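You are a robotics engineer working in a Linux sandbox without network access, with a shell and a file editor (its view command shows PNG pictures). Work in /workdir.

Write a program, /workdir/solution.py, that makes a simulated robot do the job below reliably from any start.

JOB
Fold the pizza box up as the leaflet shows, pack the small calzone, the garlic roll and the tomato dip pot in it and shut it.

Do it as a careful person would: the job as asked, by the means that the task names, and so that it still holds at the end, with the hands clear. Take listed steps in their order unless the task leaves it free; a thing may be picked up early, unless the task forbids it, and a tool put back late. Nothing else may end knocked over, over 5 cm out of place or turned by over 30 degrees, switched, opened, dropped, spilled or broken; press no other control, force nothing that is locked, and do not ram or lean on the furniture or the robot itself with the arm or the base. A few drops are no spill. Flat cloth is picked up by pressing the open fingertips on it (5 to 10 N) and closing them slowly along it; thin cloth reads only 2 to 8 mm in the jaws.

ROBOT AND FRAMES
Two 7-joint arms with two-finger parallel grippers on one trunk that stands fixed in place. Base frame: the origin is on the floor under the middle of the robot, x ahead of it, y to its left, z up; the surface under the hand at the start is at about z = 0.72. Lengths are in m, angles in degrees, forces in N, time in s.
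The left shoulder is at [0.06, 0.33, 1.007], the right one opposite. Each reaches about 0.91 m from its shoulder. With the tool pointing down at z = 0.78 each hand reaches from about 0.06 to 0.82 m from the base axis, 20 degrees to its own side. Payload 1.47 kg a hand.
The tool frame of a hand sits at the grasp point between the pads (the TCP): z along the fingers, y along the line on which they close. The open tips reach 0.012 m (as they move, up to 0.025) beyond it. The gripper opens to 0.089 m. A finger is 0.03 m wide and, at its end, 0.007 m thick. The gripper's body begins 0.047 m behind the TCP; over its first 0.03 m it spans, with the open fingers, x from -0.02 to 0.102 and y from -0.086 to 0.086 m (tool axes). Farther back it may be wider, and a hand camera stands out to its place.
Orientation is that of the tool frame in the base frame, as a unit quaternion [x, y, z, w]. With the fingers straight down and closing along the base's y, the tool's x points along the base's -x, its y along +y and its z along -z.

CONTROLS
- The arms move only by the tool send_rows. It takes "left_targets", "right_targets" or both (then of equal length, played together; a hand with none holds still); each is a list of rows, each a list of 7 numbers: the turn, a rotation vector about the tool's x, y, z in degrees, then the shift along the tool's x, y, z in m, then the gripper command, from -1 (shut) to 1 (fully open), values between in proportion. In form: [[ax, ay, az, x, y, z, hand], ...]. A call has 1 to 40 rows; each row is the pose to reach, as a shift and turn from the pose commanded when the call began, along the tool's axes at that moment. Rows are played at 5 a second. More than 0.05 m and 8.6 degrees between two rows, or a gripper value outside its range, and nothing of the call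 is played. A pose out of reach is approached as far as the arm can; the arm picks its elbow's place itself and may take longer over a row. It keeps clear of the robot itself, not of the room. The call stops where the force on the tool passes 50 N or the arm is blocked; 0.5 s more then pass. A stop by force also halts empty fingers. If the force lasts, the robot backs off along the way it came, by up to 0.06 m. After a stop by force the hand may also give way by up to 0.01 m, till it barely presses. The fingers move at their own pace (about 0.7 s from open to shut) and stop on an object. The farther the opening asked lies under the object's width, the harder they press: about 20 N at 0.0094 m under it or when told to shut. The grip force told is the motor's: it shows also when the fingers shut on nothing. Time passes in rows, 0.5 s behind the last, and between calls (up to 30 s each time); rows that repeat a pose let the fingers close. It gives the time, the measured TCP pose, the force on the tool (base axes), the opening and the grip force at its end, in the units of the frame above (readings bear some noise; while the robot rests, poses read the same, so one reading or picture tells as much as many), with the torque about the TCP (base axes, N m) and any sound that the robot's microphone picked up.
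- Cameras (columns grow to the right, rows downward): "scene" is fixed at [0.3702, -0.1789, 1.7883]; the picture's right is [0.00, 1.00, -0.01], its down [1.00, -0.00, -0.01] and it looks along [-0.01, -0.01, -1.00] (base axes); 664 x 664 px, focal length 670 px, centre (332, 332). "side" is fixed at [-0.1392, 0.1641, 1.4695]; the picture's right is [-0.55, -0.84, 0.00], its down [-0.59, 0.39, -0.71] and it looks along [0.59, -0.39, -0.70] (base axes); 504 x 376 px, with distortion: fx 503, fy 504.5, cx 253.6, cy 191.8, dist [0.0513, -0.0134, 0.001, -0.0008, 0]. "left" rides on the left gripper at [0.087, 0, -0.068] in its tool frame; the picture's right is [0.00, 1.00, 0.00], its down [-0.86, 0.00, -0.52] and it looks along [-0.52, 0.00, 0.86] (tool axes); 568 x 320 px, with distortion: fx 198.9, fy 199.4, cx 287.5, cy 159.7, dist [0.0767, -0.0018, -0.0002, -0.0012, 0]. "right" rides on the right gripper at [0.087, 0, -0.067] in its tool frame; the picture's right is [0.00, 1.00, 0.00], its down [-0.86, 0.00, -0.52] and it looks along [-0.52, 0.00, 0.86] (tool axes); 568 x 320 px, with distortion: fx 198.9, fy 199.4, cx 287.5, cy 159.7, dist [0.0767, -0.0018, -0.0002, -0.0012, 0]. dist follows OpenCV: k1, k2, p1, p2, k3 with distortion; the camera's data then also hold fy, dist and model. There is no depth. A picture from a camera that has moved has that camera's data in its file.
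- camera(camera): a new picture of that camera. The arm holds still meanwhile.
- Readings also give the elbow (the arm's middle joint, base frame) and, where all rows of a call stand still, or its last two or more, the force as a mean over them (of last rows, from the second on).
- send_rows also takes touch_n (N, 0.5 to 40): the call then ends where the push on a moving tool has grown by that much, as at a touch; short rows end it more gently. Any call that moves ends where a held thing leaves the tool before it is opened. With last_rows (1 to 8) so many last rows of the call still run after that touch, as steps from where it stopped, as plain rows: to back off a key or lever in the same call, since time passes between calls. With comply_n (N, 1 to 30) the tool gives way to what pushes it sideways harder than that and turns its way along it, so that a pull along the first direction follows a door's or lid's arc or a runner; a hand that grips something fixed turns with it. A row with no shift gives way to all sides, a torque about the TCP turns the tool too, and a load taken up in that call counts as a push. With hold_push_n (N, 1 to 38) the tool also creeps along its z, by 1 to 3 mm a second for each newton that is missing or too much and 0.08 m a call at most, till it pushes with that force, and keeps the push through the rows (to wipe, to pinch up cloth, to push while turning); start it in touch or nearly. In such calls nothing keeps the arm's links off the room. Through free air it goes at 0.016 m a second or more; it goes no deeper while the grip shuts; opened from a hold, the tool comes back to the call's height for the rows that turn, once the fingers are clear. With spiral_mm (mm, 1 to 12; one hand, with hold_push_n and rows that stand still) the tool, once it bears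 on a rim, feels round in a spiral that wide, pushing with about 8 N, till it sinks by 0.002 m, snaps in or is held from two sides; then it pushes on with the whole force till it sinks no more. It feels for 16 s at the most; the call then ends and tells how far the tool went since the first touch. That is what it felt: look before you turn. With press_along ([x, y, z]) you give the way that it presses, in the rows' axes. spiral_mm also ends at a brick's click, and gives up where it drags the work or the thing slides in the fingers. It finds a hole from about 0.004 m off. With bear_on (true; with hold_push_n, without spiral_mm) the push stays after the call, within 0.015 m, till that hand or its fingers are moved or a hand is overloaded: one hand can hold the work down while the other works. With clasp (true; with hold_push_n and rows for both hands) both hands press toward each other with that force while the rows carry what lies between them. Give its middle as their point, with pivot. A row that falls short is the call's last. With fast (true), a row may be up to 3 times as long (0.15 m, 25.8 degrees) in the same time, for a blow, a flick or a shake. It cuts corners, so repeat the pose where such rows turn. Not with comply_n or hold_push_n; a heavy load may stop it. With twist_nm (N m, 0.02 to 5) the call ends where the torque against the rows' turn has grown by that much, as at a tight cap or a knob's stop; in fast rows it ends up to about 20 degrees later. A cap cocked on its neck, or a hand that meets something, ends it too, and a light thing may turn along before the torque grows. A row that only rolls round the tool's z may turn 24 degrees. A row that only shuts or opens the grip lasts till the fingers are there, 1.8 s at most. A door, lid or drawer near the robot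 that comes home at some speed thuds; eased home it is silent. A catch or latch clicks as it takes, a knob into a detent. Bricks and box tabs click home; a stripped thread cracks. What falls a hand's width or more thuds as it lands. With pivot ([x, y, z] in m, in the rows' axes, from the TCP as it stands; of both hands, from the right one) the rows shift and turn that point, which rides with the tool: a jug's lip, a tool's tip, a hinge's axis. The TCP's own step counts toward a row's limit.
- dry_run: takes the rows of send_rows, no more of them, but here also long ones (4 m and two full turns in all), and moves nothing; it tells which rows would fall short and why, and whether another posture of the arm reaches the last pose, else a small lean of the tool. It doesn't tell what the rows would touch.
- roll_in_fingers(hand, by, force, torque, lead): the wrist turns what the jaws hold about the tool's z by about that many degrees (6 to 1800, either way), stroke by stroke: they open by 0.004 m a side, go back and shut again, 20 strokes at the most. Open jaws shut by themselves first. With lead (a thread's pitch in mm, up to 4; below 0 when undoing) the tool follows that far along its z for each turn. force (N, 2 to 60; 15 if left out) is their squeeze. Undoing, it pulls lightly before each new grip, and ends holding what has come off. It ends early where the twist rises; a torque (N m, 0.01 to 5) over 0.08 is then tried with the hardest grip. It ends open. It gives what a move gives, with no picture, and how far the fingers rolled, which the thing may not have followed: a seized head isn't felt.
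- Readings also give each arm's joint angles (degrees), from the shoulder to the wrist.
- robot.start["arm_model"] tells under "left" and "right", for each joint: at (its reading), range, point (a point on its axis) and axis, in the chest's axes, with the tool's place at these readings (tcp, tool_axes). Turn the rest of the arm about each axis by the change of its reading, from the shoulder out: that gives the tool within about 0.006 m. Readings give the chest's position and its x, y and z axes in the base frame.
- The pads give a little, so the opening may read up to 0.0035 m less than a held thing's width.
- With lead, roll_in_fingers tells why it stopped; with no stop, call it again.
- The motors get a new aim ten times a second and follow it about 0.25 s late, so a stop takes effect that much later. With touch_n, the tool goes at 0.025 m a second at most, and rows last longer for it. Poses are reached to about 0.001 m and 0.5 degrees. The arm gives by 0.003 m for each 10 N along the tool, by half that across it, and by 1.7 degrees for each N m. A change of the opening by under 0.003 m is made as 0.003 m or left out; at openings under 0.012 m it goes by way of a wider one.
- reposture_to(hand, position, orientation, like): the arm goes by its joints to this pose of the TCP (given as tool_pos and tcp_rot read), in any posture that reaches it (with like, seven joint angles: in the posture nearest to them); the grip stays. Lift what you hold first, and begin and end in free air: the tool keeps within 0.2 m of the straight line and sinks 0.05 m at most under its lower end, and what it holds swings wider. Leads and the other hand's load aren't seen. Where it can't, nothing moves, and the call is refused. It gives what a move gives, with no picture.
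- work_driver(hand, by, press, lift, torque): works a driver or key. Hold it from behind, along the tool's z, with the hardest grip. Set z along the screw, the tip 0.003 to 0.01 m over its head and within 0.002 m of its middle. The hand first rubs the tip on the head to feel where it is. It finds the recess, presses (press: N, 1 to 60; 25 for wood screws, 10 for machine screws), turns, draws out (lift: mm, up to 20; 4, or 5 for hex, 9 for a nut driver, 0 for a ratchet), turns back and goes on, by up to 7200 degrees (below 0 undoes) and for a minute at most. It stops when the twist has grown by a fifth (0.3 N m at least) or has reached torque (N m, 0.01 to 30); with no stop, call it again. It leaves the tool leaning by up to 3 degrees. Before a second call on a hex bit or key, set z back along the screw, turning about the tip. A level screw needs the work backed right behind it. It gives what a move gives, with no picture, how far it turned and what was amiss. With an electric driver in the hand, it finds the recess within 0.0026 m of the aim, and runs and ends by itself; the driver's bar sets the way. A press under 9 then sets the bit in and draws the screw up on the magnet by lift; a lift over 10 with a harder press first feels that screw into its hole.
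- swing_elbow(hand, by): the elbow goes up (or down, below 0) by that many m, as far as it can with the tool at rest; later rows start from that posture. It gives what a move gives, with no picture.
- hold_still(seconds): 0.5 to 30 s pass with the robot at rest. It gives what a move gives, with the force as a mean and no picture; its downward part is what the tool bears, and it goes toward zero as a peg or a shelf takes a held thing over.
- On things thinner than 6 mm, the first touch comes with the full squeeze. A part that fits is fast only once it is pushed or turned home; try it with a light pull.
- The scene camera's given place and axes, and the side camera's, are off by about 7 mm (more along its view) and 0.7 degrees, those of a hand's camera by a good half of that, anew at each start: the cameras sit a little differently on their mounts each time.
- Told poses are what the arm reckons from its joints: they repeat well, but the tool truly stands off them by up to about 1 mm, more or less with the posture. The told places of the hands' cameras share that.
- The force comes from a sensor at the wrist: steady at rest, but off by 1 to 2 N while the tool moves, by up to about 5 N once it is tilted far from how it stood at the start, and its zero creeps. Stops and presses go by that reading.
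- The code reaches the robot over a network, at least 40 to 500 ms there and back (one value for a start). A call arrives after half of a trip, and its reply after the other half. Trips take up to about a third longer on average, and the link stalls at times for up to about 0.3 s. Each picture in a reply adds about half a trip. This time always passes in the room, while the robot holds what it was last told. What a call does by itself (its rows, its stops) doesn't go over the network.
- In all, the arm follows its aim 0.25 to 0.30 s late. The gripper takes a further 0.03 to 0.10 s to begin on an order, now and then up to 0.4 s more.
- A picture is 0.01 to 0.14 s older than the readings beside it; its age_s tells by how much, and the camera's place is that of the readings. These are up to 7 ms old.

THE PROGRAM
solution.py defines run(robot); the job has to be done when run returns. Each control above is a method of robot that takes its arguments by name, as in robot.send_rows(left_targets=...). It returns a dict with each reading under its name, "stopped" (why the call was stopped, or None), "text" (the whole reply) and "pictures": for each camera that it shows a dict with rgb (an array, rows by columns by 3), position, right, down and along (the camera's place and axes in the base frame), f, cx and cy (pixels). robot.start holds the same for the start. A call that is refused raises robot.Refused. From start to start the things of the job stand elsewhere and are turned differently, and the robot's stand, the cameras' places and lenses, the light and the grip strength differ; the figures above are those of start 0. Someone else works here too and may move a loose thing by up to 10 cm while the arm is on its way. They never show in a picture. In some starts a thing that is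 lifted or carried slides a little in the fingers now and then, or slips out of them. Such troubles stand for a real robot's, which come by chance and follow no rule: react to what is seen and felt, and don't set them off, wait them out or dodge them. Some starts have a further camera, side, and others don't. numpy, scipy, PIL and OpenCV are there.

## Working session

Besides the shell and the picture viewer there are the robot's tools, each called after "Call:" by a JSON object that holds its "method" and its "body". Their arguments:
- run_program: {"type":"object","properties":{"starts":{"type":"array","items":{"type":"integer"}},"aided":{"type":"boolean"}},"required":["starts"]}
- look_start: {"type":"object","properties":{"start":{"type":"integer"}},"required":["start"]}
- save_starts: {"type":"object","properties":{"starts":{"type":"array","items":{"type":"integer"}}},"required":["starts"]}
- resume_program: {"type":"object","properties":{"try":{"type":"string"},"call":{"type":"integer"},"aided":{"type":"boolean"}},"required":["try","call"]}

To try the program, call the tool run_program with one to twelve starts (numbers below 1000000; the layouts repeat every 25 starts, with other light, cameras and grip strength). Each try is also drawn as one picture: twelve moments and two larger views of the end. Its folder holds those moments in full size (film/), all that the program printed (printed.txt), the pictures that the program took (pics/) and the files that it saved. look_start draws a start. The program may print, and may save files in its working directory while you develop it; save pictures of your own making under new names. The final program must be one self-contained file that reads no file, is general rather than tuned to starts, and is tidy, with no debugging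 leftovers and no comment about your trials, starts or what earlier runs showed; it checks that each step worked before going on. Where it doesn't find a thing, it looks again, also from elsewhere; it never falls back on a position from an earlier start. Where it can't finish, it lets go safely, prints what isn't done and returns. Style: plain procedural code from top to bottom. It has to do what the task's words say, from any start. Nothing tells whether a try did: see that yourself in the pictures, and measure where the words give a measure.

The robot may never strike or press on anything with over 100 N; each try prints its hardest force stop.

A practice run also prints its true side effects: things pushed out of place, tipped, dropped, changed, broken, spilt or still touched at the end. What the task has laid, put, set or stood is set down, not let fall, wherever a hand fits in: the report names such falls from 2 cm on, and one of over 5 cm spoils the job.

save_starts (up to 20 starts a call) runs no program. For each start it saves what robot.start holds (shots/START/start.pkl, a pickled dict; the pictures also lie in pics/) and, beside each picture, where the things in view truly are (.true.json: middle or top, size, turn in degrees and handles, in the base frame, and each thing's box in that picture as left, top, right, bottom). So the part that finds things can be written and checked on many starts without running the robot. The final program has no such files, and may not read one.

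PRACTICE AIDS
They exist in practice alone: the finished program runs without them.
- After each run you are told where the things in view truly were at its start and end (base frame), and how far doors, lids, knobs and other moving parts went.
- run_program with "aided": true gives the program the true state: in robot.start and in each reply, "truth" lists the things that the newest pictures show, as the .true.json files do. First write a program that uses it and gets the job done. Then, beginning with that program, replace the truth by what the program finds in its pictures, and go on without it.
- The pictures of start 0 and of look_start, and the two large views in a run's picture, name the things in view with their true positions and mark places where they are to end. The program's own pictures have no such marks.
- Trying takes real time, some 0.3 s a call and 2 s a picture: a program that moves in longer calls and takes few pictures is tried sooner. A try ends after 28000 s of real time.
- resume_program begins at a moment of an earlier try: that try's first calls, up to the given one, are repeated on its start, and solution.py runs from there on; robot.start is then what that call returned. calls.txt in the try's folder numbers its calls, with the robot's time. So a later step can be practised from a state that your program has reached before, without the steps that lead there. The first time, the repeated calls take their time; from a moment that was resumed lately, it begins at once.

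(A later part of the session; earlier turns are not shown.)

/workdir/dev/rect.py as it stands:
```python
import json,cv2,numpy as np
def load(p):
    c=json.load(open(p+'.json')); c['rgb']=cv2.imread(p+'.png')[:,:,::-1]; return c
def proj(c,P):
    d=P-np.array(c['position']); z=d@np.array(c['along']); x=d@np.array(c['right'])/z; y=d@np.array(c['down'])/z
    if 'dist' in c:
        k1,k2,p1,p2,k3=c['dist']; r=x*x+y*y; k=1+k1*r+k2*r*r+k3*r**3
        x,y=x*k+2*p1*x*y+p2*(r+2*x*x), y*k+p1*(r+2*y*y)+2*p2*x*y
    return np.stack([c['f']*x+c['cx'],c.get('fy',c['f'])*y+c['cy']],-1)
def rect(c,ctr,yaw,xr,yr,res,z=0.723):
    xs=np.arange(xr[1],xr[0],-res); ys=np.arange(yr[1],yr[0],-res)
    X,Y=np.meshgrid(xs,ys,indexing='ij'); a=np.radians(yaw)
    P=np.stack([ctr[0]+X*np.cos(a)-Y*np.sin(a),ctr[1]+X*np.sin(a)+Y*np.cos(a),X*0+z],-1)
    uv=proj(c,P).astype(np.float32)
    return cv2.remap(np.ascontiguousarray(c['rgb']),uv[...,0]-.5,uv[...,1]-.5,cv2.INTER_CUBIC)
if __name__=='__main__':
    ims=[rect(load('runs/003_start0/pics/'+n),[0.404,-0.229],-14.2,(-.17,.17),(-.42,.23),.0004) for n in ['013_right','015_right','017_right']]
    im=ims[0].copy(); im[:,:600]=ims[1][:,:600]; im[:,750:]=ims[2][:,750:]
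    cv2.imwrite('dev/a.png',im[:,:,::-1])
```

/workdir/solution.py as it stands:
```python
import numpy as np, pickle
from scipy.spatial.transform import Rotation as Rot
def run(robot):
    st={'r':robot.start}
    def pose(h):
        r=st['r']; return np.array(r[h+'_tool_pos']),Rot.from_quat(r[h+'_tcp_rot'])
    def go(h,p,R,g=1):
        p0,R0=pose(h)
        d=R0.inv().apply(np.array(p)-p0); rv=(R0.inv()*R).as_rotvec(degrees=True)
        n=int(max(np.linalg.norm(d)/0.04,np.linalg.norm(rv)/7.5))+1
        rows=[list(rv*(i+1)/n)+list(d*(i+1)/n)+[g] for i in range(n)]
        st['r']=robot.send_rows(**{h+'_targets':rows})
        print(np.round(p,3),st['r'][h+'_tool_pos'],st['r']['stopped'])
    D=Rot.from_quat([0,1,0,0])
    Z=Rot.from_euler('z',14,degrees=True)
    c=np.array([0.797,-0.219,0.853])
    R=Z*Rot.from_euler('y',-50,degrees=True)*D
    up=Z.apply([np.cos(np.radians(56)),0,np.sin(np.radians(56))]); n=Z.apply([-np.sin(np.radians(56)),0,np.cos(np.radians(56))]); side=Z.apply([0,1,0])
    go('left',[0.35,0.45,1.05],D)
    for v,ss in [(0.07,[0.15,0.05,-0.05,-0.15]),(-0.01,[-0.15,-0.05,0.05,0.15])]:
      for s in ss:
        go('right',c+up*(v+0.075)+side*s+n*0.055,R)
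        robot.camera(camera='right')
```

View /workdir/dev/a.png

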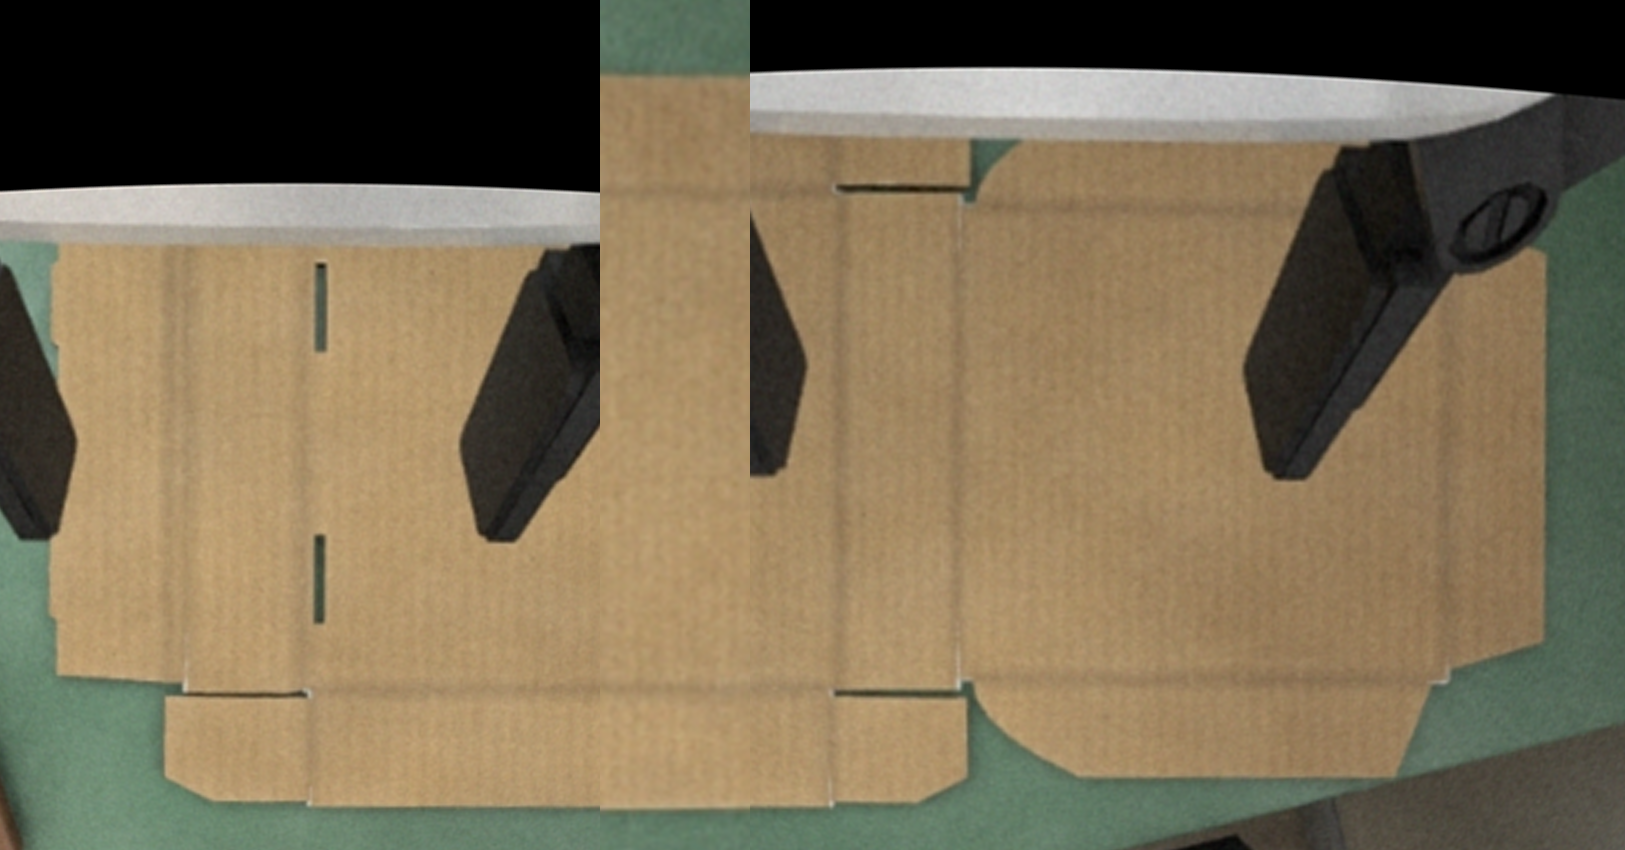

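```bash
cd /workdir
cat > dev/lib.py <<'E'
import numpy as np, pickle
from scipy.spatial.transform import Rotation as Rot
np.set_printoptions(precision=4,suppress=True,linewidth=200)
S={}
DOWN=Rot.from_quat([0,1,0,0])
def Rz(a): return Rot.from_euler('z',a,degrees=True)
def Rx(a): return Rot.from_euler('x',a,degrees=True)
def Ry(a): return Rot.from_euler('y',a,degrees=True)
def meas(h):
    r=S['r']; return np.array(r[h+'_tool_pos']),Rot.from_quat(r[h+'_tcp_rot'])
def init(robot):
    S['robot']=robot; S['r']=robot.start; S['T']={}
    for h in ('left','right'):
        S[h]=meas(h); S[h+'g']=float(np.clip(S['r'][h+'_width']/0.0444-1,-1,1))
    upd(robot.start)
def upd(r):
    t=r.get('truth') or []
    if isinstance(t,dict): t=t.get('things',[])
    S['seen']=[x['name'] for x in t]
    for x in t: S['T'][x['name']]=x
def angles():
    return ' '.join(f"{n[10:].replace('left ','L').replace('right ','R').replace(' ','')}={S['T'][n]['now']:.0f}" for n in sorted(S['seen']) if 'now' in S['T'][n] and abs(S['T'][n]['now'])>0.5)
def look(c):
    r=S['robot'].camera(camera=c); upd(r); return r['pictures'][c]
def setbox():
    b=S['T']['pizza box']; S['bc']=np.array([b['centre'][0],b['centre'][1],0.72]); S['bR']=Rz(b['yaw']-180)
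def B(x,y,z): return S['bc']+S['bR'].apply([x,y,z])
def inB(p): return S['bR'].inv().apply(np.array(p)-S['bc'])
def path(h,way,v,w):
    p0,R0=S[h]; g0=S[h+'g']; out=[]
    for p,R,g in way:
        p=np.array(p,float); rv=(R0.inv()*R).as_rotvec(degrees=True)
        n=max(1,int(np.ceil(max(np.linalg.norm(p-p0)/v,np.linalg.norm(rv)/w)-1e-6)))
        for i in range(1,n+1): out.append((p0+(p-p0)*i/n,R0*Rot.from_rotvec(rv*i/n,degrees=True),g))
        p0,R0=p,R
    return out
def move(tag='',left=None,right=None,v=0.04,w=8,**kw):
    P={h:path(h,x,v,w) for h,x in (('left',left),('right',right)) if x}
    n=max(len(x) for x in P.values())
    for h in P: P[h]+=[P[h][-1]]*(n-len(P[h]))
    for i in range(0,n,40):
        a={}
        for h in P:
            p0,R0=S[h]
            a[h+'_targets']=[[float(t) for t in np.r_[(R0.inv()*R).as_rotvec(degrees=True),R0.inv().apply(p-p0),g]] for p,R,g in P[h][i:i+40]]
        r=S['r']=S['robot'].send_rows(**a,**kw); upd(r)
        for h in P:
            p,R,g=P[h][i:i+40][-1]; S[h+'g']=g
            err=meas(h)[0]-p
            S[h]=(p,R)
            if r['stopped'] or 'hold_push_n' in kw or 'comply_n' in kw: S[h]=(meas(h)[0],meas(h)[1] if r['stopped'] else R)
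            extra=[l for l in r['text'].split('\n') if not l.startswith(('time_s','left_','right_','chest','left joints','right joints','truth'))]
            print(f"{tag} t={r['time_s']} {h[0]} at",(inB(meas(h)[0])*1000).round(1),'err',(S['bR'].inv().apply(err)*1000).round(1),'F',S['bR'].inv().apply(r[h+'_ft_force']).round(1),'w',r[h+'_width'],r[h+'_finger_force'],angles(),*extra)
        if r['stopped']: break
    return r
def O(yaw=0,lx=0,ly=0):
    """tool down, turned by yaw in box frame; the hand leans toward box +X by lx and +Y by ly"""
    t=np.hypot(lx,ly)
    L=Rot.from_rotvec(np.array([-ly,lx,0.0]),degrees=True)
    return S['bR']*L*Rz(yaw)*DOWN
def tip(p,R,off=(0,0,0.025)): return np.array(p)-R.apply(off)
E
cat > dev/mk.sh <<'E'
#!/bin/bash
cat /workdir/dev/lib.py "$@" > /workdir/solution.py
E
chmod +x dev/mk.sh
cat > dev/e1.py <<'E'
def run(robot):
    init(robot); setbox()
    print(type(robot.start['truth']))
    # left hand looks at right hand
    pr=np.array([0.42,-0.12,0.95])
    Rl=Rx(-90)*Rz(0)*DOWN
    print(Rl.apply([0,0,1]),Rl.apply([1,0,0]))
    for yaw in (0,90):
      for g in (1,-1):
        move('a',right=[(pr,Rz(yaw)*DOWN,g)]*3,left=[(pr+[0.075,0.13,0.02],Rl,1)]*3)
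        look('left'); look('right')
    move('b',right=[(B(-0.2,-0.1,0.2),O(0),-1)],left=[(B(0,0.2,0.25),O(0),-1)])
    move('b',right=[(B(-0.165,0.05,0.04),O(0),-1)])
    move('touch',right=[(B(-0.165,0.05,0.0),O(0),-1)],v=0.002,touch_n=3)
    print(S['r']['text'])
    move('b',right=[(B(-0.165,0.05,0.04),O(0),-1),(B(-0.05,0.05,0.04),O(0),-1)])
    move('touch',right=[(B(-0.05,0.05,0.0),O(0),-1)],v=0.002,touch_n=3)
    move('b',right=[(B(-0.05,0.05,0.04),O(0),1)]*5)
    move('touch',right=[(B(-0.05,0.05,0.0),O(0),1)],v=0.002,touch_n=3)
    move('b',right=[(B(-0.05,0.05,0.04),O(0),0)]*5)
    move('touch',right=[(B(-0.05,0.05,0.0),O(0),0)],v=0.002,touch_n=3)
    move('b',right=[(B(-0.05,0.05,0.04),O(0),-1)]*5)
    move('press',right=[(B(-0.05,0.05,0.03),O(0),-1)])
    move('press',right=[(B(-0.05,0.05,0.03),O(0),-1)]*10,hold_push_n=8)
    p=S['right'][0]
    move('drag',right=[(p+[0.03,0,0],O(0),-1)],v=0.003,hold_push_n=8)
    print(S['r']['text'])
    look('scene'); print(S['T']['pizza box'])
    move('b',right=[(B(-0.02,0.05,0.1),O(0),-1)]*5)
E
dev/mk.sh dev/e1.py
```

```text
(no output)
```

Call:
{"method": "run_program", "body": {"starts": [0], "aided": true}}

```text
start 0: the program ran to its end; ended at 41 s after 27 calls; force stops 0; side effects: none; picture: runs/005_start0/film.png
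truly, at the start (base frame, m): pizza box middle [0.404, -0.229, 0.721], turned 166.0 degrees; small calzone middle [0.524, 0.097, 0.748], turned -84.0 degrees; pizza box inside top [0.404, -0.231, 0.723], turned 166.0 degrees; garlic roll middle [0.405, 0.086, 0.748], turned 96.0 degrees; tomato dip pot middle [0.323, 0.078, 0.748], turned -84.0 degrees; pizza box left side middle [0.526, -0.26, 0.721], turned to 0.0 degrees (shut 90.0, open 0.0); serving board middle [0.44, 0.089, 0.726], turned -84.0 degrees; box leaflet middle [0.797, -0.219, 0.853], turned -76.0 degrees; pizza box left back ear middle [0.494, -0.387, 0.721], turned to 0.0 degrees (shut 90.0, open 0.0); pizza box left front ear middle [0.559, -0.132, 0.721], turned to -0.0 degrees (shut 90.0, open 0.0); pizza box inner wall middle [0.45, -0.05, 0.721], turned to 0.0 degrees (shut 90.0, open 0.0); pizza box back wall middle [0.372, -0.356, 0.721], turned to 0.0 degrees (shut 90.0, open 0.0); pizza box wall top middle [0.444, -0.076, 0.721], turned to -0.0 degrees (shut 90.0, open 0.0); pizza box front wall middle [0.437, -0.103, 0.721], turned to -0.0 degrees (shut 90.0, open 0.0); pizza box right front ear middle [0.316, -0.07, 0.721], turned to -0.0 degrees (shut 90.0, open 0.0); pizza box left lid wing middle [0.453, -0.51, 0.721], turned to 0.0 degrees (shut 90.0, open 0.0)
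truly, at the end (base frame, m): pizza box middle [0.421, -0.228, 0.721], turned 164.0 degrees; small calzone middle [0.524, 0.097, 0.748], turned -84.0 degrees; pizza box inside top [0.421, -0.23, 0.723], turned 164.0 degrees; garlic roll middle [0.405, 0.086, 0.748], turned 96.0 degrees; tomato dip pot middle [0.323, 0.078, 0.748], turned -84.0 degrees; pizza box front wall middle [0.456, -0.103, 0.722], turned to 0.0 degrees (shut 90.0, open 0.0); pizza box right side middle [0.3, -0.194, 0.722], turned to 0.0 degrees (shut 90.0, open 0.0); pizza box wall top middle [0.464, -0.076, 0.722], turned to -0.0 degrees (shut 90.0, open 0.0); pizza box right front ear middle [0.336, -0.067, 0.722], turned to 0.0 degrees (shut 90.0, open 0.0); pizza box inner wall middle [0.471, -0.05, 0.722], turned to -0.0 degrees (shut 90.0, open 0.0); pizza box left side middle [0.542, -0.262, 0.722], turned to 0.0 degrees (shut 90.0, open 0.0); pizza box back wall middle [0.386, -0.354, 0.721], turned to 0.0 degrees (shut 90.0, open 0.0); pizza box left front ear middle [0.578, -0.135, 0.722], turned to 0.0 degrees (shut 90.0, open 0.0); pizza box right back ear middle [0.265, -0.32, 0.722], turned to 0.0 degrees (shut 90.0, open 0.0); pizza box left back ear middle [0.506, -0.388, 0.722], turned to 0.0 degrees (shut 90.0, open 0.0); serving board middle [0.44, 0.089, 0.726], turned -84.0 degrees
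truly, parts that move: pizza box left side turns from 90 (shut) to 0 (open) degrees: 0 at the start, 0 to 0 on the way, 0 at the end; pizza box left back ear turns from 90 (shut) to 0 (open) degrees: 0 at the start, 0 to 0 on the way, 0 at the end; pizza box left front ear turns from 90 (shut) to 0 (open) degrees: -0 at the start, -0 to -0 on the way, 0 at the end; pizza box inner wall turns from 90 (shut) to 0 (open) degrees: 0 at the start, 0 to 0 on the way, -0 at the end; pizza box back wall turns from 90 (shut) to 0 (open) degrees: 0 at the start, 0 to 0 on the way, 0 at the end; pizza box wall top turns from 90 (shut) to 0 (open) degrees: -0 at the start, -0 to -0 on the way, -0 at the end; pizza box front wall turns from 90 (shut) to 0 (open) degrees: -0 at the start, -0 to -0 on the way, 0 at the end; pizza box right front ear turns from 90 (shut) to 0 (open) degrees: -0 at the start, -0 to -0 on the way, 0 at the end
he tool changed by as much as was asked; the commanded pose now lies on the row's line, as far along as the tool got
b t=19.8 r at [-50.3  49.3  39.6] err [-0.3 -0.7 -0.4] F [ 0.3 -0.1  0.2] w 0.0 16.0 
touch t=22.1 r at [-50.6  49.9  27.1] err [-0.6 -0.1 27.1] F [-0.1 -0.1  0.8] w 0.0 13.9  stopped in row 8 (right hand): the force on the tool changed by as much as was asked; the commanded pose now lies on the row's line, as far along as the tool got
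b t=23.6 r at [-50.   49.7  40.3] err [-0.  -0.3  0.3] F [0.  0.  0.5] w 0.0883 0.1 
touch t=27.1 r at [-49.5  49.6  15.3] err [ 0.5 -0.4 15.3] F [-0.3  0.1  0.7] w 0.0883 0.4  stopped in row 14 (right hand): the force on the tool changed by as much as was asked; the commanded pose now lies on the row's line, as far along as the tool got
b t=28.7 r at [-51.   49.8  39.9] err [-1.  -0.2 -0.1] F [-0.   0.1  0.8] w 0.0443 0.0 
touch t=31.0 r at [-50.6  50.   26.5] err [-0.6  0.  26.5] F [-0.2 -0.   0.7] w 0.0443 0.1  stopped in row 9 (right hand): the force on the tool changed by as much as was asked; the commanded pose now lies on the row's line, as far along as the tool got
b t=32.6 r at [-49.6  50.5  39.6] err [ 0.4  0.5 -0.4] F [-0.7 -0.3  0.1] w 0.0 16.2 
press t=33.4 r at [-49.3  50.6  30.2] err [0.7 0.6 0.2] F [-0.3  0.1  0.4] w 0.0 16.0 
press t=36.0 r at [-49.8  50.6  27. ] err [ 0.2  0.6 -3. ] F [-1.3 -2.6  8.3] w 0.0 13.7 
drag t=38.6 r at [-20.7  58.1  26.9] err [ 0.   0.3 -0.1] F [-1.9 -0.2  6.6] w 0.0 14.3 
time_s: 38.6
left_tool_pos: [0.4527, -0.0346, 0.97]
left_tcp_rot: [0.121, 0.993, 0.001, -0.002]
left_ft_force: [-0.3, 0.1, 0.0]
left_ft_torque: [-0.02, -0.05, 0.0]
left_width: 0.0
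left_finger_force: 16.0
left_joint angles: [164.3, -30.5, -107.7, 99.0, -30.1, 73.5, -130.5]
left_elbow: [0.23, 0.3262, 1.2512]
right_tool_pos: [0.398, -0.1676, 0.7469]
right_tcp_rot: [0.121, 0.993, 0.0, 0.0]
right_ft_force: [-1.9, 0.3, 6.6]
right_ft_torque: [-0.02, 0.0, 0.01]
right_width: 0.0
right_finger_force: 14.3
right_joint angles: [118.6, -79.3, -94.8, 141.3, -86.9, 78.6, -87.0]
right_elbow: [0.2441, -0.5578, 1.057]
right joints allow a turn about the tool's z of: [260.0, -80.0]
chest position: [-0.0002, -0.0001, 1.007]
chest axes: [[1.0, 0.0, 0.0001], [0.0, 1.0, 0.0], [-0.0001, 0.0, 1.0]]
{'name': 'pizza box', 'centre': [0.421, -0.228, 0.721], 'size': [0.203, 0.213, 0.003], 'yaw': 164.0, 'tilt': 0, 'foot_top_z': [0.72, 0.723]}
b t=40.5 r at [-20.8  48.9  97.9] err [-0.8 -1.1 -2.1] F [-0.6 -0.2  0.5] w 0.0 16.1
```

```bash
cd /workdir; cut -c1-150 runs/005_start0/printed.txt | head -16; python3 -c "
import cv2,glob
f=sorted(glob.glob('runs/005_start0/pics/*left.png'))[1:]
ims=[cv2.resize(cv2.imread(x)[:240,84:484],None,fx=1.6,fy=1.6,interpolation=cv2.INTER_CUBIC) for x in f]
import numpy as np
cv2.imwrite('dev/a.png',np.vstack([np.hstack(ims[:2]),np.hstack(ims[2:])]))
"
```

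```text
<class 'list'>
[ 0. -1. -0.] [-1.  0.  0.]
a t=3.6 l at [ 30.4 253.8 250.1] err [-0.1 -0.1  0.1] F [-0.6 -2.6 -0.3] w 0.0888 0.1 
a t=3.6 r at [-10.5 109.3 229.9] err [ 0.4 -0.3 -0.1] F [-0.3 -0.1  0.3] w 0.0888 0.0 
a t=5.6 l at [ 30.4 253.8 250.1] err [-0.1 -0.1  0.1] F [-0.7 -2.5 -0.3] w 0.0888 0.1 
a t=5.6 r at [-10.5 109.3 229.9] err [ 0.4 -0.3 -0.1] F [-0.2 -0.1  0.7] w 0.0 16.7 
a t=8.8 l at [ 30.8 253.8 250. ] err [ 0.3 -0.1  0. ] F [-0.8 -2.8 -0.3] w 0.0888 0.1  right hand out of reach, approached as far as the arm can: row 
a t=8.8 r at [-11.1 109.1 229.2] err [-0.3 -0.5 -0.8] F [-0.1 -0.3  0.7] w 0.0888 0.1  right hand out of reach, approached as far as the arm can: row 
a t=10.8 l at [ 30.7 253.7 250. ] err [ 0.3 -0.2  0. ] F [-0.8 -2.8 -0.2] w 0.0888 0.2 
a t=10.8 r at [-11.  109.2 229.3] err [-0.2 -0.5 -0.7] F [-0.2 -0.1  0.4] w 0.0 15.7 
b t=14.2 l at [  0.3 200.3 250.1] err [0.3 0.3 0.1] F [-0.2 -0.  -0.1] w 0.0 16.0 
b t=14.2 r at [-221.3  -79.1  199.6] err [-21.3  20.9  -0.4] F [-0.5  0.3  0.3] w 0.0 16.4 
b t=16.0 r at [-169.8   66.1   39.4] err [-4.8 16.1 -0.6] F [-0.3  0.   0.6] w 0.0 16.9 
touch t=18.4 r at [-169.9   67.3   24.3] err [-4.9 17.3 24.3] F [-0.4 -0.1  0.8] w 0.0 16.0  stopped in row 10 (right hand): the force on the tool cha
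time_s: 18.4
left_tool_pos: [0.4527, -0.0346, 0.9699]
```

View /workdir/dev/a.png

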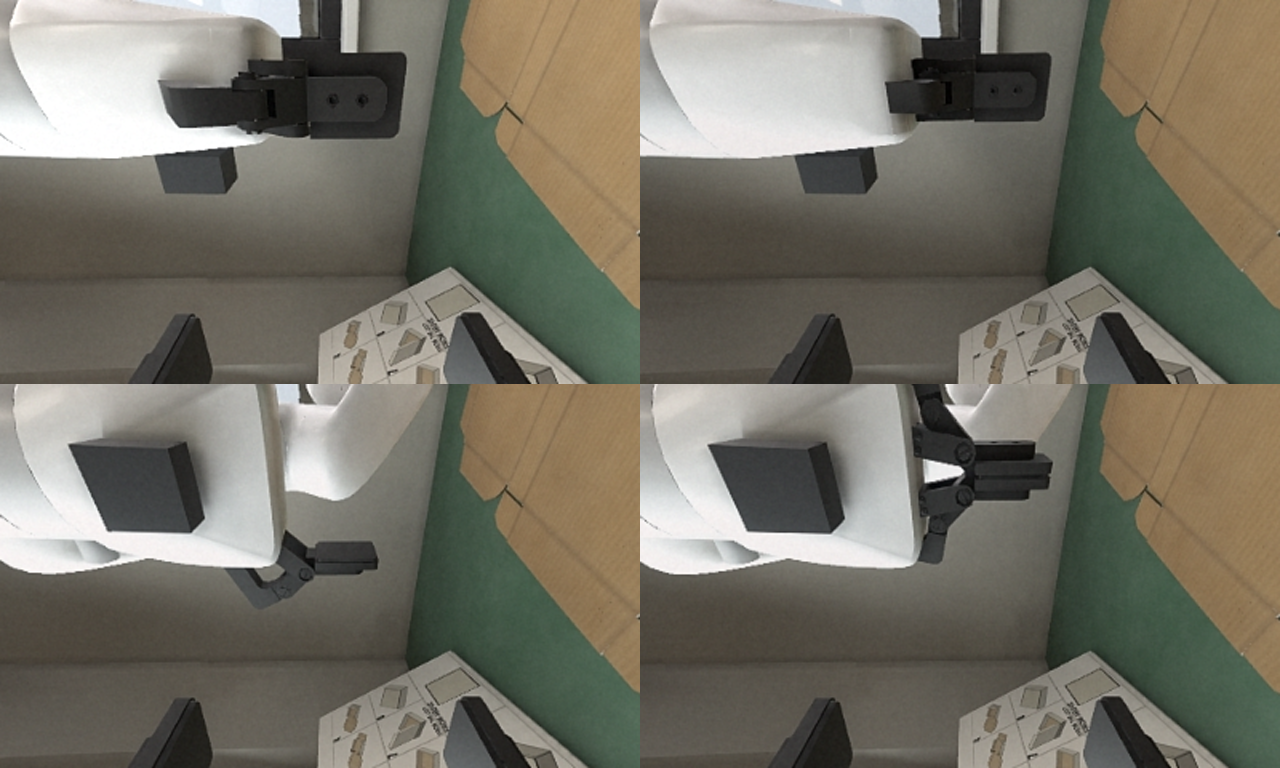

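```bash
cd /workdir; grep -n "out of reach" runs/005_start0/printed.txt | cut -c80-; sed -n 15,36p runs/005_start0/printed.txt | cut -c1-250; cat runs/005_start0/pics/00[4-9]_right.json
```

```text
0888 0.1  right hand out of reach, approached as far as the arm can: row 12 (row 12: joint 7 at its end (1 is at the shoulder); short by 0.0 m and 6.0 degrees)
0888 0.1  right hand out of reach, approached as far as the arm can: row 12 (row 12: joint 7 at its end (1 is at the shoulder); short by 0.0 m and 6.0 degrees)
time_s: 18.4
left_tool_pos: [0.4527, -0.0346, 0.9699]
left_tcp_rot: [0.121, 0.993, 0.001, -0.002]
left_ft_force: [-0.2, 0.0, -0.1]
left_ft_torque: [-0.01, -0.03, 0.01]
left_width: 0.0
left_finger_force: 16.3
left_joint angles: [164.3, -30.4, -107.8, 99.0, -30.1, 73.5, -130.5]
left_elbow: [0.2301, 0.3261, 1.252]
right_tool_pos: [0.2554, -0.1226, 0.7443]
right_tcp_rot: [0.175, 0.985, 0.0, 0.001]
right_ft_force: [-0.4, 0.0, 0.8]
right_ft_torque: [-0.01, -0.06, 0.01]
right_width: 0.0
right_finger_force: 16.0
right_joint angles: [123.3, -81.4, -93.8, 158.7, -90.4, 80.7, -58.1]
right_elbow: [0.2631, -0.544, 1.0481]
right joints allow a turn about the tool's z of: [230.0, -110.0]
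chest position: [-0.0001, -0.0001, 1.007]
chest axes: [[1.0, 0.0, 0.0], [0.0, 1.0, 0.0], [0.0, 0.0, 1.0]]
stopped in row 10 (right hand): the force on the tool changed by as much as was asked; the commanded pose now lies on the row's line, as far along as the tool got
b t=19.8 r at [-50.3  49.3  39.6] err [-0.3 -0.7 -0.4] F [ 0.3 -0.1  0.2] w 0.0 16.0 
{"position": [0.3325, -0.1201, 1.0182], "right": [0.0021, 1.0, -0.0], "down": [0.8549, -0.0017, 0.5187], "along": [0.5187, -0.0011, -0.8549], "f": 198.9, "cx": 287.5, "cy": 159.7, "fy": 199.4, "dist": [0.0767, -0.0018, -0.0002, -0.0012, 0], "model": "radial", "age_s": 0.02}
```

```bash
cd /workdir
python3 - <<'E'
s=open('dev/lib.py').read()
s=s.replace("""if r['stopped'] or 'hold_push_n' in kw or 'comply_n' in kw: S[h]=(meas(h)[0],meas(h)[1] if r['stopped'] else R)""",
"""if r['stopped'] or 'hold_push_n' in kw or 'comply_n' in kw: S[h]=(meas(h)[0],R)
            if (meas(h)[1].inv()*R).magnitude()>0.03 or np.linalg.norm(err)>0.006: S[h]=meas(h)""")
s=s.replace("extra=[l for l","extra=[l[:110] for l")
s+='''
def repost(h,p,R,like=None):
    k={} if like is None else {'like':[float(x) for x in like]}
    r=S['r']=S['robot'].reposture_to(hand=h,position=[float(x) for x in p],orientation=[float(x) for x in R.as_quat()],**k); upd(r)
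    S[h]=meas(h); print('repost',h,r[h+'_joint angles'],(meas(h)[0]-p).round(4),r['stopped'])
def hold(h,x,y,R,f=10,g=-1):
    move('hold',**{h:[(tip(B(x,y,0.07),R),R,g),(tip(B(x,y,0.006),R),R,g)]})
    move('hold',**{h:[(S[h][0],R,g)]*8},hold_push_n=f,bear_on=True)
'''
open('dev/lib.py','w').write(s)
E
cat > dev/e2.py <<'E'
def run(robot):
    init(robot); setbox()
    repost('left',B(0.06,0.15,0.25),O(180))
    move('',right=[(B(-0.17,-0.03,0.2),O(0),-1)])
    hold('left',0.05,0.05,O(180))
    R=O(0); y=-0.03
    def at(x,z): return (B(x-0.015,y,z+0.0241),R,-1)
    move('',right=[at(-0.156,0.006)])
    move('table',right=[at(-0.156,-0.004)],v=0.001,touch_n=2)
    z0=inB(S['right'][0])[2]-0.0241+0.0005
    move('',right=[at(-0.156,z0)])
    move('edge',right=[at(-0.14,z0)],v=0.001,touch_n=3)
    x0=inB(S['right'][0])[0]+0.015+0.0005
    L=0.048
    def arc(t): return at(x0+L*(1-np.cos(np.radians(t))),z0+L*np.sin(np.radians(t)))
    look('left');look('right')
    for a in (3,6,10,20,30,40):
        move(f'arc{a}',right=[arc(a)]*3,v=0.002)
    look('right'); print(angles())
    zz=z0+L*np.sin(np.radians(40))
    for x in (-0.125,-0.104,-0.09,-0.075,-0.06):
        z=zz if x<-0.07 else 0.02
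        move(f'push{x}',right=[at(x,z)]*3,v=0.004)
        move(f'back',right=[at(-0.15,z)]*5,v=0.01)
    robot.hold_still(seconds=20)
    look('right'); print(angles())
E
dev/mk.sh dev/e2.py
```

```text
(no output)
```

Call:
{"method": "run_program", "body": {"starts": [0], "aided": true}}

```text
start 0: the program ran to its end; ended at 81 s after 29 calls; force stops 0; side effects: pizza box is still touched; picture: runs/006_start0/film.png
truly, at the start (base frame, m): pizza box middle [0.404, -0.229, 0.721], turned 166.0 degrees; small calzone middle [0.524, 0.097, 0.748], turned -84.0 degrees; pizza box inside top [0.404, -0.231, 0.723], turned 166.0 degrees; garlic roll middle [0.405, 0.086, 0.748], turned 96.0 degrees; tomato dip pot middle [0.323, 0.078, 0.748], turned -84.0 degrees; pizza box left side middle [0.526, -0.26, 0.721], turned to 0.0 degrees (shut 90.0, open 0.0); serving board middle [0.44, 0.089, 0.726], turned -84.0 degrees; box leaflet middle [0.797, -0.219, 0.853], turned -76.0 degrees; pizza box left back ear middle [0.494, -0.387, 0.721], turned to 0.0 degrees (shut 90.0, open 0.0); pizza box left front ear middle [0.559, -0.132, 0.721], turned to -0.0 degrees (shut 90.0, open 0.0); pizza box inner wall middle [0.45, -0.05, 0.721], turned to 0.0 degrees (shut 90.0, open 0.0); pizza box back wall middle [0.372, -0.356, 0.721], turned to 0.0 degrees (shut 90.0, open 0.0); pizza box wall top middle [0.444, -0.076, 0.721], turned to -0.0 degrees (shut 90.0, open 0.0); pizza box front wall middle [0.437, -0.103, 0.721], turned to -0.0 degrees (shut 90.0, open 0.0); pizza box right front ear middle [0.316, -0.07, 0.721], turned to -0.0 degrees (shut 90.0, open 0.0); pizza box left lid wing middle [0.453, -0.51, 0.721], turned to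 0.0 degrees (shut 90.0, open 0.0)
truly, at the end (base frame, m): pizza box middle [0.405, -0.23, 0.721], turned 166.0 degrees; small calzone middle [0.524, 0.097, 0.748], turned -84.0 degrees; pizza box inside top [0.405, -0.232, 0.723], turned 166.0 degrees; garlic roll middle [0.405, 0.086, 0.748], turned 96.0 degrees; tomato dip pot middle [0.323, 0.078, 0.748], turned -84.0 degrees; pizza box right side middle [0.284, -0.199, 0.721], turned to 0.0 degrees (shut 90.0, open 0.0); pizza box left side middle [0.527, -0.262, 0.721], turned to 0.0 degrees (shut 90.0, open 0.0); pizza box front wall middle [0.438, -0.104, 0.721], turned to 0.0 degrees (shut 90.0, open 0.0); pizza box left front ear middle [0.56, -0.133, 0.722], turned to 0.0 degrees (shut 90.0, open 0.0); pizza box right back ear middle [0.251, -0.325, 0.722], turned to 0.0 degrees (shut 90.0, open 0.0); pizza box wall top middle [0.445, -0.077, 0.722], turned to -0.0 degrees (shut 90.0, open 0.0); pizza box inner wall middle [0.451, -0.051, 0.722], turned to -0.0 degrees (shut 90.0, open 0.0); pizza box right front ear middle [0.317, -0.071, 0.722], turned to 0.0 degrees (shut 90.0, open 0.0); pizza box back wall middle [0.373, -0.357, 0.721], turned to 0.0 degrees (shut 90.0, open 0.0); pizza box left back ear middle [0.494, -0.388, 0.722], turned to 0.0 degrees (shut 90.0, open 0.0); pizza box right lid wing middle [0.228, -0.453, 0.722], turned to -0.0 degrees (shut 90.0, open 0.0)
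truly, parts that move: pizza box left side turns from 90 (shut) to 0 (open) degrees: 0 at the start, 0 to 0 on the way, 0 at the end; pizza box left back ear turns from 90 (shut) to 0 (open) degrees: 0 at the start, 0 to 0 on the way, 0 at the end; pizza box left front ear turns from 90 (shut) to 0 (open) degrees: -0 at the start, -0 to -0 on the way, 0 at the end; pizza box inner wall turns from 90 (shut) to 0 (open) degrees: 0 at the start, 0 to 0 on the way, -0 at the end; pizza box back wall turns from 90 (shut) to 0 (open) degrees: 0 at the start, 0 to 0 on the way, 0 at the end; pizza box wall top turns from 90 (shut) to 0 (open) degrees: -0 at the start, -0 to -0 on the way, -0 at the end; pizza box front wall turns from 90 (shut) to 0 (open) degrees: -0 at the start, -0 to -0 on the way, 0 at the end; pizza box right front ear turns from 90 (shut) to 0 (open) degrees: -0 at the start, -0 to -0 on the way, 0 at the end
repost left [58.5, 29.8, -19.7, 77.6, 10.2, 74.2, 24.5] [ 0.0001 -0.0006  0.0004] None
 t=6.8 r at [-170.   -30.4  199.5] err [ 0.  -0.4 -0.5] F [ 0.  -0.2  0.5] w 0.0 16.1 
hold t=8.9 l at [49.2 51.8 30.1] err [-0.8  1.8 -0.9] F [ 0.  -0.2 -0.1] w 0.0 16.3 
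hold t=11.1 l at [50.5 50.6 27.2] err [ 0.5  0.6 -3.8] F [-2.1  1.9  9.1] w 0.0 13.5 
 t=12.7 r at [-171.1  -30.2   30.2] err [-0.1 -0.2  0.1] F [0.  0.  1.1] w 0.0 16.7 
table t=14.7 r at [-171.2  -29.8   24.4] err [-0.2  0.2  4.3] F [-0.6  0.3  1.7] w 0.0 16.5  stopped in row 7 (right hand): the force on the tool changed by as much as was asked; the commanded pose now l
 t=15.5 r at [-171.2  -29.8   24.4] err [-0.2  0.2 -0.5] F [-0.3  0.3  1.4] w 0.0 15.9 
edge t=16.7 r at [-170.2  -30.6   24.5] err [-15.2  -0.6  -0.4] F [-0.1  0.3  0.4] w 0.0 16.4  stopped in row 3 (right hand): the force on the tool changed by as much as was asked; the commanded pose now l
arc3 t=18.3 r at [-169.4  -29.2   27.9] err [0.2 0.8 0.5] F [-0.3 -0.2  0.5] w 0.0 16.6 
arc6 t=19.7 r at [-169.6  -29.    30.4] err [-0.2  1.   0.5] F [-0.6 -0.1  0.5] w 0.0 16.2 
arc10 t=21.1 r at [-168.6  -29.9   33.6] err [0.3 0.1 0.4] F [-0.3 -0.3  0.5] w 0.0 16.1 
arc20 t=23.1 r at [-167.1  -29.3   41.3] err [-0.3  0.7 -0. ] F [-0.5  0.3  0.2] w 0.0 16.1 
arc30 t=25.1 r at [-163.1  -29.4   49.1] err [0.1 0.6 0.2] F [-0.5 -0.1  0.6] w 0.0 16.4 
arc40 t=27.1 r at [-158.   -29.6   56. ] err [0.4 0.4 0.2] F [-0.3  0.3  0.4] w 0.0 16.4 

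push-0.125 t=29.2 r at [-140.   -29.3   56.4] err [0.  0.7 0.6] F [-0.2 -0.1  0.2] w 0.0 16.5 
back t=31.2 r at [-164.8  -29.8   56.1] err [0.2 0.2 0.3] F [-0.1 -0.2  0.7] w 0.0 16.3 
push-0.104 t=34.6 r at [-118.7  -29.3   56.5] err [0.3 0.7 0.7] F [-0.2 -0.3  0.4] w 0.0 16.4 
back t=37.0 r at [-163.8  -30.    56.3] err [ 1.2 -0.   0.5] F [-0.1 -0.2  0.8] w 0.0 15.8 
push-0.09 t=41.0 r at [-104.9  -29.5   56.6] err [0.1 0.5 0.8] F [-0.5  0.2  0.3] w 0.0 16.7 
back t=43.6 r at [-164.6  -29.3   56.5] err [0.4 0.7 0.7] F [-0.5 -0.1  0.4] w 0.0 16.2 
push-0.075 t=48.4 r at [-90.  -29.1  56.4] err [-0.   0.9  0.6] F [-0.3 -0.3  0.5] w 0.0 16.9 
back t=51.4 r at [-164.5  -30.2   56.3] err [ 0.5 -0.2  0.5] F [-0.3 -0.1  0.7] w 0.0 16.5 
push-0.06 t=57.0 r at [-75.  -29.5  45.2] err [0.  0.5 1.1] F [-0.7  0.1  0.5] w 0.0 16.5 
back t=60.2 r at [-164.2  -29.7   44.8] err [0.8 0.3 0.7] F [-0.3 -0.2  0.5] w 0.0 16.5
```

```bash
cd /workdir; sed -i 's/-0.0241+0.0005/-0.0241+0.001/; s/touch_n=3)/touch_n=5)/' dev/e2.py; sed -i 's/extra=\[l\[:110\]/extra=[l.replace("the force on the tool changed by as much as was asked; the commanded pose now lies on the row'"'"'s line, as far along as the tool got","touch")[:150]/' dev/lib.py; dev/mk.sh dev/e2.py
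```

```text
(no output)
```

Call:
{"method": "run_program", "body": {"starts": [0], "aided": true}}

```text
start 0: the program ran to its end; ended at 83 s after 29 calls; force stops 1, the hardest at 50 N; side effects: pizza box is still touched; picture: runs/007_start0/film.png
truly, at the start (base frame, m): pizza box middle [0.404, -0.229, 0.721], turned 166.0 degrees; small calzone middle [0.524, 0.097, 0.748], turned -84.0 degrees; pizza box inside top [0.404, -0.231, 0.723], turned 166.0 degrees; garlic roll middle [0.405, 0.086, 0.748], turned 96.0 degrees; tomato dip pot middle [0.323, 0.078, 0.748], turned -84.0 degrees; pizza box left side middle [0.526, -0.26, 0.721], turned to 0.0 degrees (shut 90.0, open 0.0); serving board middle [0.44, 0.089, 0.726], turned -84.0 degrees; box leaflet middle [0.797, -0.219, 0.853], turned -76.0 degrees; pizza box left back ear middle [0.494, -0.387, 0.721], turned to 0.0 degrees (shut 90.0, open 0.0); pizza box left front ear middle [0.559, -0.132, 0.721], turned to -0.0 degrees (shut 90.0, open 0.0); pizza box inner wall middle [0.45, -0.05, 0.721], turned to 0.0 degrees (shut 90.0, open 0.0); pizza box back wall middle [0.372, -0.356, 0.721], turned to 0.0 degrees (shut 90.0, open 0.0); pizza box wall top middle [0.444, -0.076, 0.721], turned to -0.0 degrees (shut 90.0, open 0.0); pizza box front wall middle [0.437, -0.103, 0.721], turned to -0.0 degrees (shut 90.0, open 0.0); pizza box right front ear middle [0.316, -0.07, 0.721], turned to -0.0 degrees (shut 90.0, open 0.0); pizza box left lid wing middle [0.453, -0.51, 0.721], turned to 0.0 degrees (shut 90.0, open 0.0)
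truly, at the end (base frame, m): pizza box middle [0.414, -0.233, 0.721], turned 165.0 degrees; small calzone middle [0.524, 0.097, 0.748], turned -84.0 degrees; pizza box inside top [0.413, -0.234, 0.723], turned 165.0 degrees; garlic roll middle [0.405, 0.086, 0.748], turned 96.0 degrees; tomato dip pot middle [0.323, 0.078, 0.748], turned -84.0 degrees; pizza box right side middle [0.292, -0.201, 0.722], turned to 0.0 degrees (shut 90.0, open 0.0); pizza box front wall middle [0.446, -0.106, 0.721], turned to 0.0 degrees (shut 90.0, open 0.0); pizza box left side middle [0.535, -0.264, 0.722], turned to 0.0 degrees (shut 90.0, open 0.0); pizza box wall top middle [0.453, -0.08, 0.721], turned to -0.0 degrees (shut 90.0, open 0.0); pizza box right back ear middle [0.259, -0.327, 0.722], turned to 0.0 degrees (shut 90.0, open 0.0); pizza box left front ear middle [0.568, -0.136, 0.722], turned to -0.0 degrees (shut 90.0, open 0.0); pizza box inner wall middle [0.46, -0.054, 0.721], turned to 0.0 degrees (shut 90.0, open 0.0); pizza box right front ear middle [0.325, -0.073, 0.722], turned to -0.0 degrees (shut 90.0, open 0.0); pizza box back wall middle [0.381, -0.359, 0.721], turned to 0.0 degrees (shut 90.0, open 0.0); pizza box left back ear middle [0.502, -0.39, 0.722], turned to 0.0 degrees (shut 90.0, open 0.0); pizza box right lid wing middle [0.236, -0.455, 0.722], turned to 0.0 degrees (shut 90.0, open 0.0)
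truly, parts that move: pizza box left side turns from 90 (shut) to 0 (open) degrees: 0 at the start, 0 to 0 on the way, 0 at the end; pizza box left back ear turns from 90 (shut) to 0 (open) degrees: 0 at the start, 0 to 0 on the way, 0 at the end; pizza box left front ear turns from 90 (shut) to 0 (open) degrees: -0 at the start, -0 to -0 on the way, -0 at the end; pizza box inner wall turns from 90 (shut) to 0 (open) degrees: 0 at the start, 0 to 0 on the way, 0 at the end; pizza box back wall turns from 90 (shut) to 0 (open) degrees: 0 at the start, 0 to 0 on the way, 0 at the end; pizza box wall top turns from 90 (shut) to 0 (open) degrees: -0 at the start, -0 to -0 on the way, -0 at the end; pizza box front wall turns from 90 (shut) to 0 (open) degrees: -0 at the start, -0 to -0 on the way, 0 at the end; pizza box right front ear turns from 90 (shut) to 0 (open) degrees: -0 at the start, -0 to -0 on the way, -0 at the end
 50 N stopped in row 8 (right hand): the force on the tool passed its limit at 50 N (the readings are from after the stop); the commanded pose is now the me
 t=15.8 r at [-170.9  -30.4   24.7] err [ 0.1 -0.4 -1. ] F [-0.4 -0.2  0.4] w 0.0 16.7  stops so far: 1, the hardest at 50 N
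edge t=19.6 r at [-154.5  -30.4   25.1] err [ 0.5 -0.4 -0.6] F [-0.2 -0.3  0.5] w 0.0 15.9  stops so far: 1, the hardest at 50 N
arc3 t=21.2 r at [-154.6  -30.1   27.8] err [-0.2 -0.1 -0.4] F [-0.3 -0.3  0.7] w 0.0 16.6  stops so far: 1, the hardest at 50 N
arc6 t=22.6 r at [-154.2  -29.8   30.4] err [ 0.1  0.2 -0.3] F [-0.3 -0.1  0.5] w 0.0 16.3  stops so far: 1, the hardest at 50 N
arc10 t=24.0 r at [-154.2  -30.    33.7] err [-0.5 -0.  -0.3] F [-0.5 -0.   0.3] w 0.0 16.2  stops so far: 1, the hardest at 50 N
arc20 t=26.0 r at [-150.9  -30.    41.6] err [ 0.7 -0.  -0.5] F [-0.4 -0.1  0.8] w 0.0 16.4  stops so far: 1, the hardest at 50 N
arc30 t=28.0 r at [-147.7  -29.7   49.1] err [ 0.4  0.3 -0.6] F [-0.1  0.2  0.5] w 0.0 16.7  stops so far: 1, the hardest at 50 N
arc40 t=30.0 r at [-143.6  -29.6   56.2] err [-0.3  0.4 -0.4] F [-0.2 -0.   0.2] w 0.0 16.4  stops so far: 1, the hardest at 50 N

push-0.125 t=31.3 r at [-139.7  -30.2   56. ] err [ 0.3 -0.2 -0.6] F [-0.2 -0.   0.3] w 0.0 16.8  stops so far: 1, the hardest at 50 N
back t=33.3 r at [-164.6  -30.4   56.2] err [ 0.4 -0.4 -0.4] F [0.1 0.  0.5] w 0.0 16.6  stops so far: 1, the hardest at 50 N
push-0.104 t=36.7 r at [-119.3  -30.5   55.8] err [-0.3 -0.5 -0.8] F [-0.2 -0.   0.4] w 0.0 16.4  stops so far: 1, the hardest at 50 N
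back t=39.1 r at [-164.7  -30.2   56. ] err [ 0.3 -0.2 -0.6] F [-0.3  0.1  0.3] w 0.0 16.3  stops so far: 1, the hardest at 50 N
push-0.09 t=43.1 r at [-104.6  -30.4   56.1] err [ 0.4 -0.4 -0.5] F [-0.8  0.   0.4] w 0.0 16.0  stops so far: 1, the hardest at 50 N
back t=45.8 r at [-164.7  -30.2   56.5] err [ 0.3 -0.2 -0.1] F [-0.1 -0.   0.4] w 0.0 16.4  stops so far: 1, the hardest at 50 N
push-0.075 t=50.5 r at [-90.  -30.   55.9] err [-0.   0.  -0.7] F [-0.   0.1  0.3] w 0.0 16.2  stops so far: 1, the hardest at 50 N
back t=53.6 r at [-164.5  -30.5   56.2] err [ 0.5 -0.5 -0.4] F [-0.1 -0.1  0.7] w 0.0 16.2  stops so far: 1, the hardest at 50 N
push-0.06 t=59.2 r at [-74.8 -30.3  43.9] err [ 0.2 -0.3 -0.2] F [-0.3 -0.3  1.1] w 0.0 16.6  stops so far: 1, the hardest at 50 N
back t=62.4 r at [-164.7  -30.6   44. ] err [ 0.3 -0.6 -0.1] F [-0.3  0.1  0.6] w 0.0 16.1  stops so far: 1, the hardest at 50 N
```

```bash
cd /workdir; head -7 runs/007_start0/printed.txt; cat runs/007_start0/calls.txt | head -9; diff runs/006_start0/solution.py runs/007_start0/solution.py | cut -c1-150
```

```text
repost left [58.5, 29.9, -19.8, 77.5, 10.2, 74.3, 24.4] [ 0.0005 -0.0002  0.0001] None
 t=6.8 r at [-169.9  -30.4  199.5] err [ 0.1 -0.4 -0.5] F [ 0.  -0.2  0.6] w 0.0 16.3 
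hold t=8.9 l at [50.  51.  30.5] err [ 0.   1.  -0.5] F [-0.2 -0.1  0.2] w 0.0 16.1 
hold t=11.1 l at [50.7 50.1 27.1] err [ 0.7  0.1 -3.9] F [-2.3  2.1  9. ] w 0.0 14.4 
 t=12.9 r at [-170.8  -30.1   29.7] err [ 0.2 -0.1 -0.4] F [-0.2 -0.4  0.7] w 0.0 16.4 
table t=15.0 r at [-171.   -29.3   24.7] err [0.  0.7 4.6] F [0.2 0.3 0.1] w 0.0 16.3  stops so far: 1, the hardest at 50 N stopped in row 8 (right hand): the force on the tool passed its limit at 50 N (the readings are from after the stop); the commanded pose is now the me
 t=15.8 r at [-170.9  -30.4   24.7] err [ 0.1 -0.4 -1. ] F [-0.4 -0.2  0.4] w 0.0 16.7  stops so far: 1, the hardest at 50 N
1 4.2 s reposture_to
2 6.8 s send_rows
3 8.9 s send_rows
4 11.1 s send_rows
5 12.9 s send_rows
6 15.0 s send_rows
7 15.8 s send_rows
8 19.6 s send_rows
9 19.7 s camera
53c53
<             extra=[l[:110] for l in r['text'].split('\n') if not l.startswith(('time_s','left_','right_','chest','left joints','right joints','truth
---
>             extra=[l.replace("the force on the tool changed by as much as was asked; the commanded pose now lies on the row's line, as far along as 
80c80
<     z0=inB(S['right'][0])[2]-0.0241+0.0005
---
>     z0=inB(S['right'][0])[2]-0.0241+0.001
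82c82
<     move('edge',right=[at(-0.14,z0)],v=0.001,touch_n=3)
---
>     move('edge',right=[at(-0.14,z0)],v=0.001,touch_n=5)
```

```bash
cd /workdir
python3 - <<'E'
s=open('dev/e2.py').read()
s=s.replace("""    move('',right=[at(-0.156,0.006)])
    move('table',right=[at(-0.156,-0.004)],v=0.001,touch_n=2)
    z0=inB(S['right'][0])[2]-0.0241+0.001
    move('',right=[at(-0.156,z0)])
""","""    move('',right=[at(-0.135,0.007)])
    move('card',right=[at(-0.135,-0.002)],v=0.001,touch_n=2)
    z0=inB(S['right'][0])[2]-0.0241-0.002
    move('',right=[at(-0.135,0.006),at(-0.154,0.006),at(-0.154,z0)],v=0.005)
""")
open('dev/e2.py','w').write(s)
s=open('dev/lib.py').read()
s=s.replace("'time_s','left_'","'stops so far','time_s','left_'")
open('dev/lib.py','w').write(s)
E
dev/mk.sh dev/e2.py
```

```text
(no output)
```

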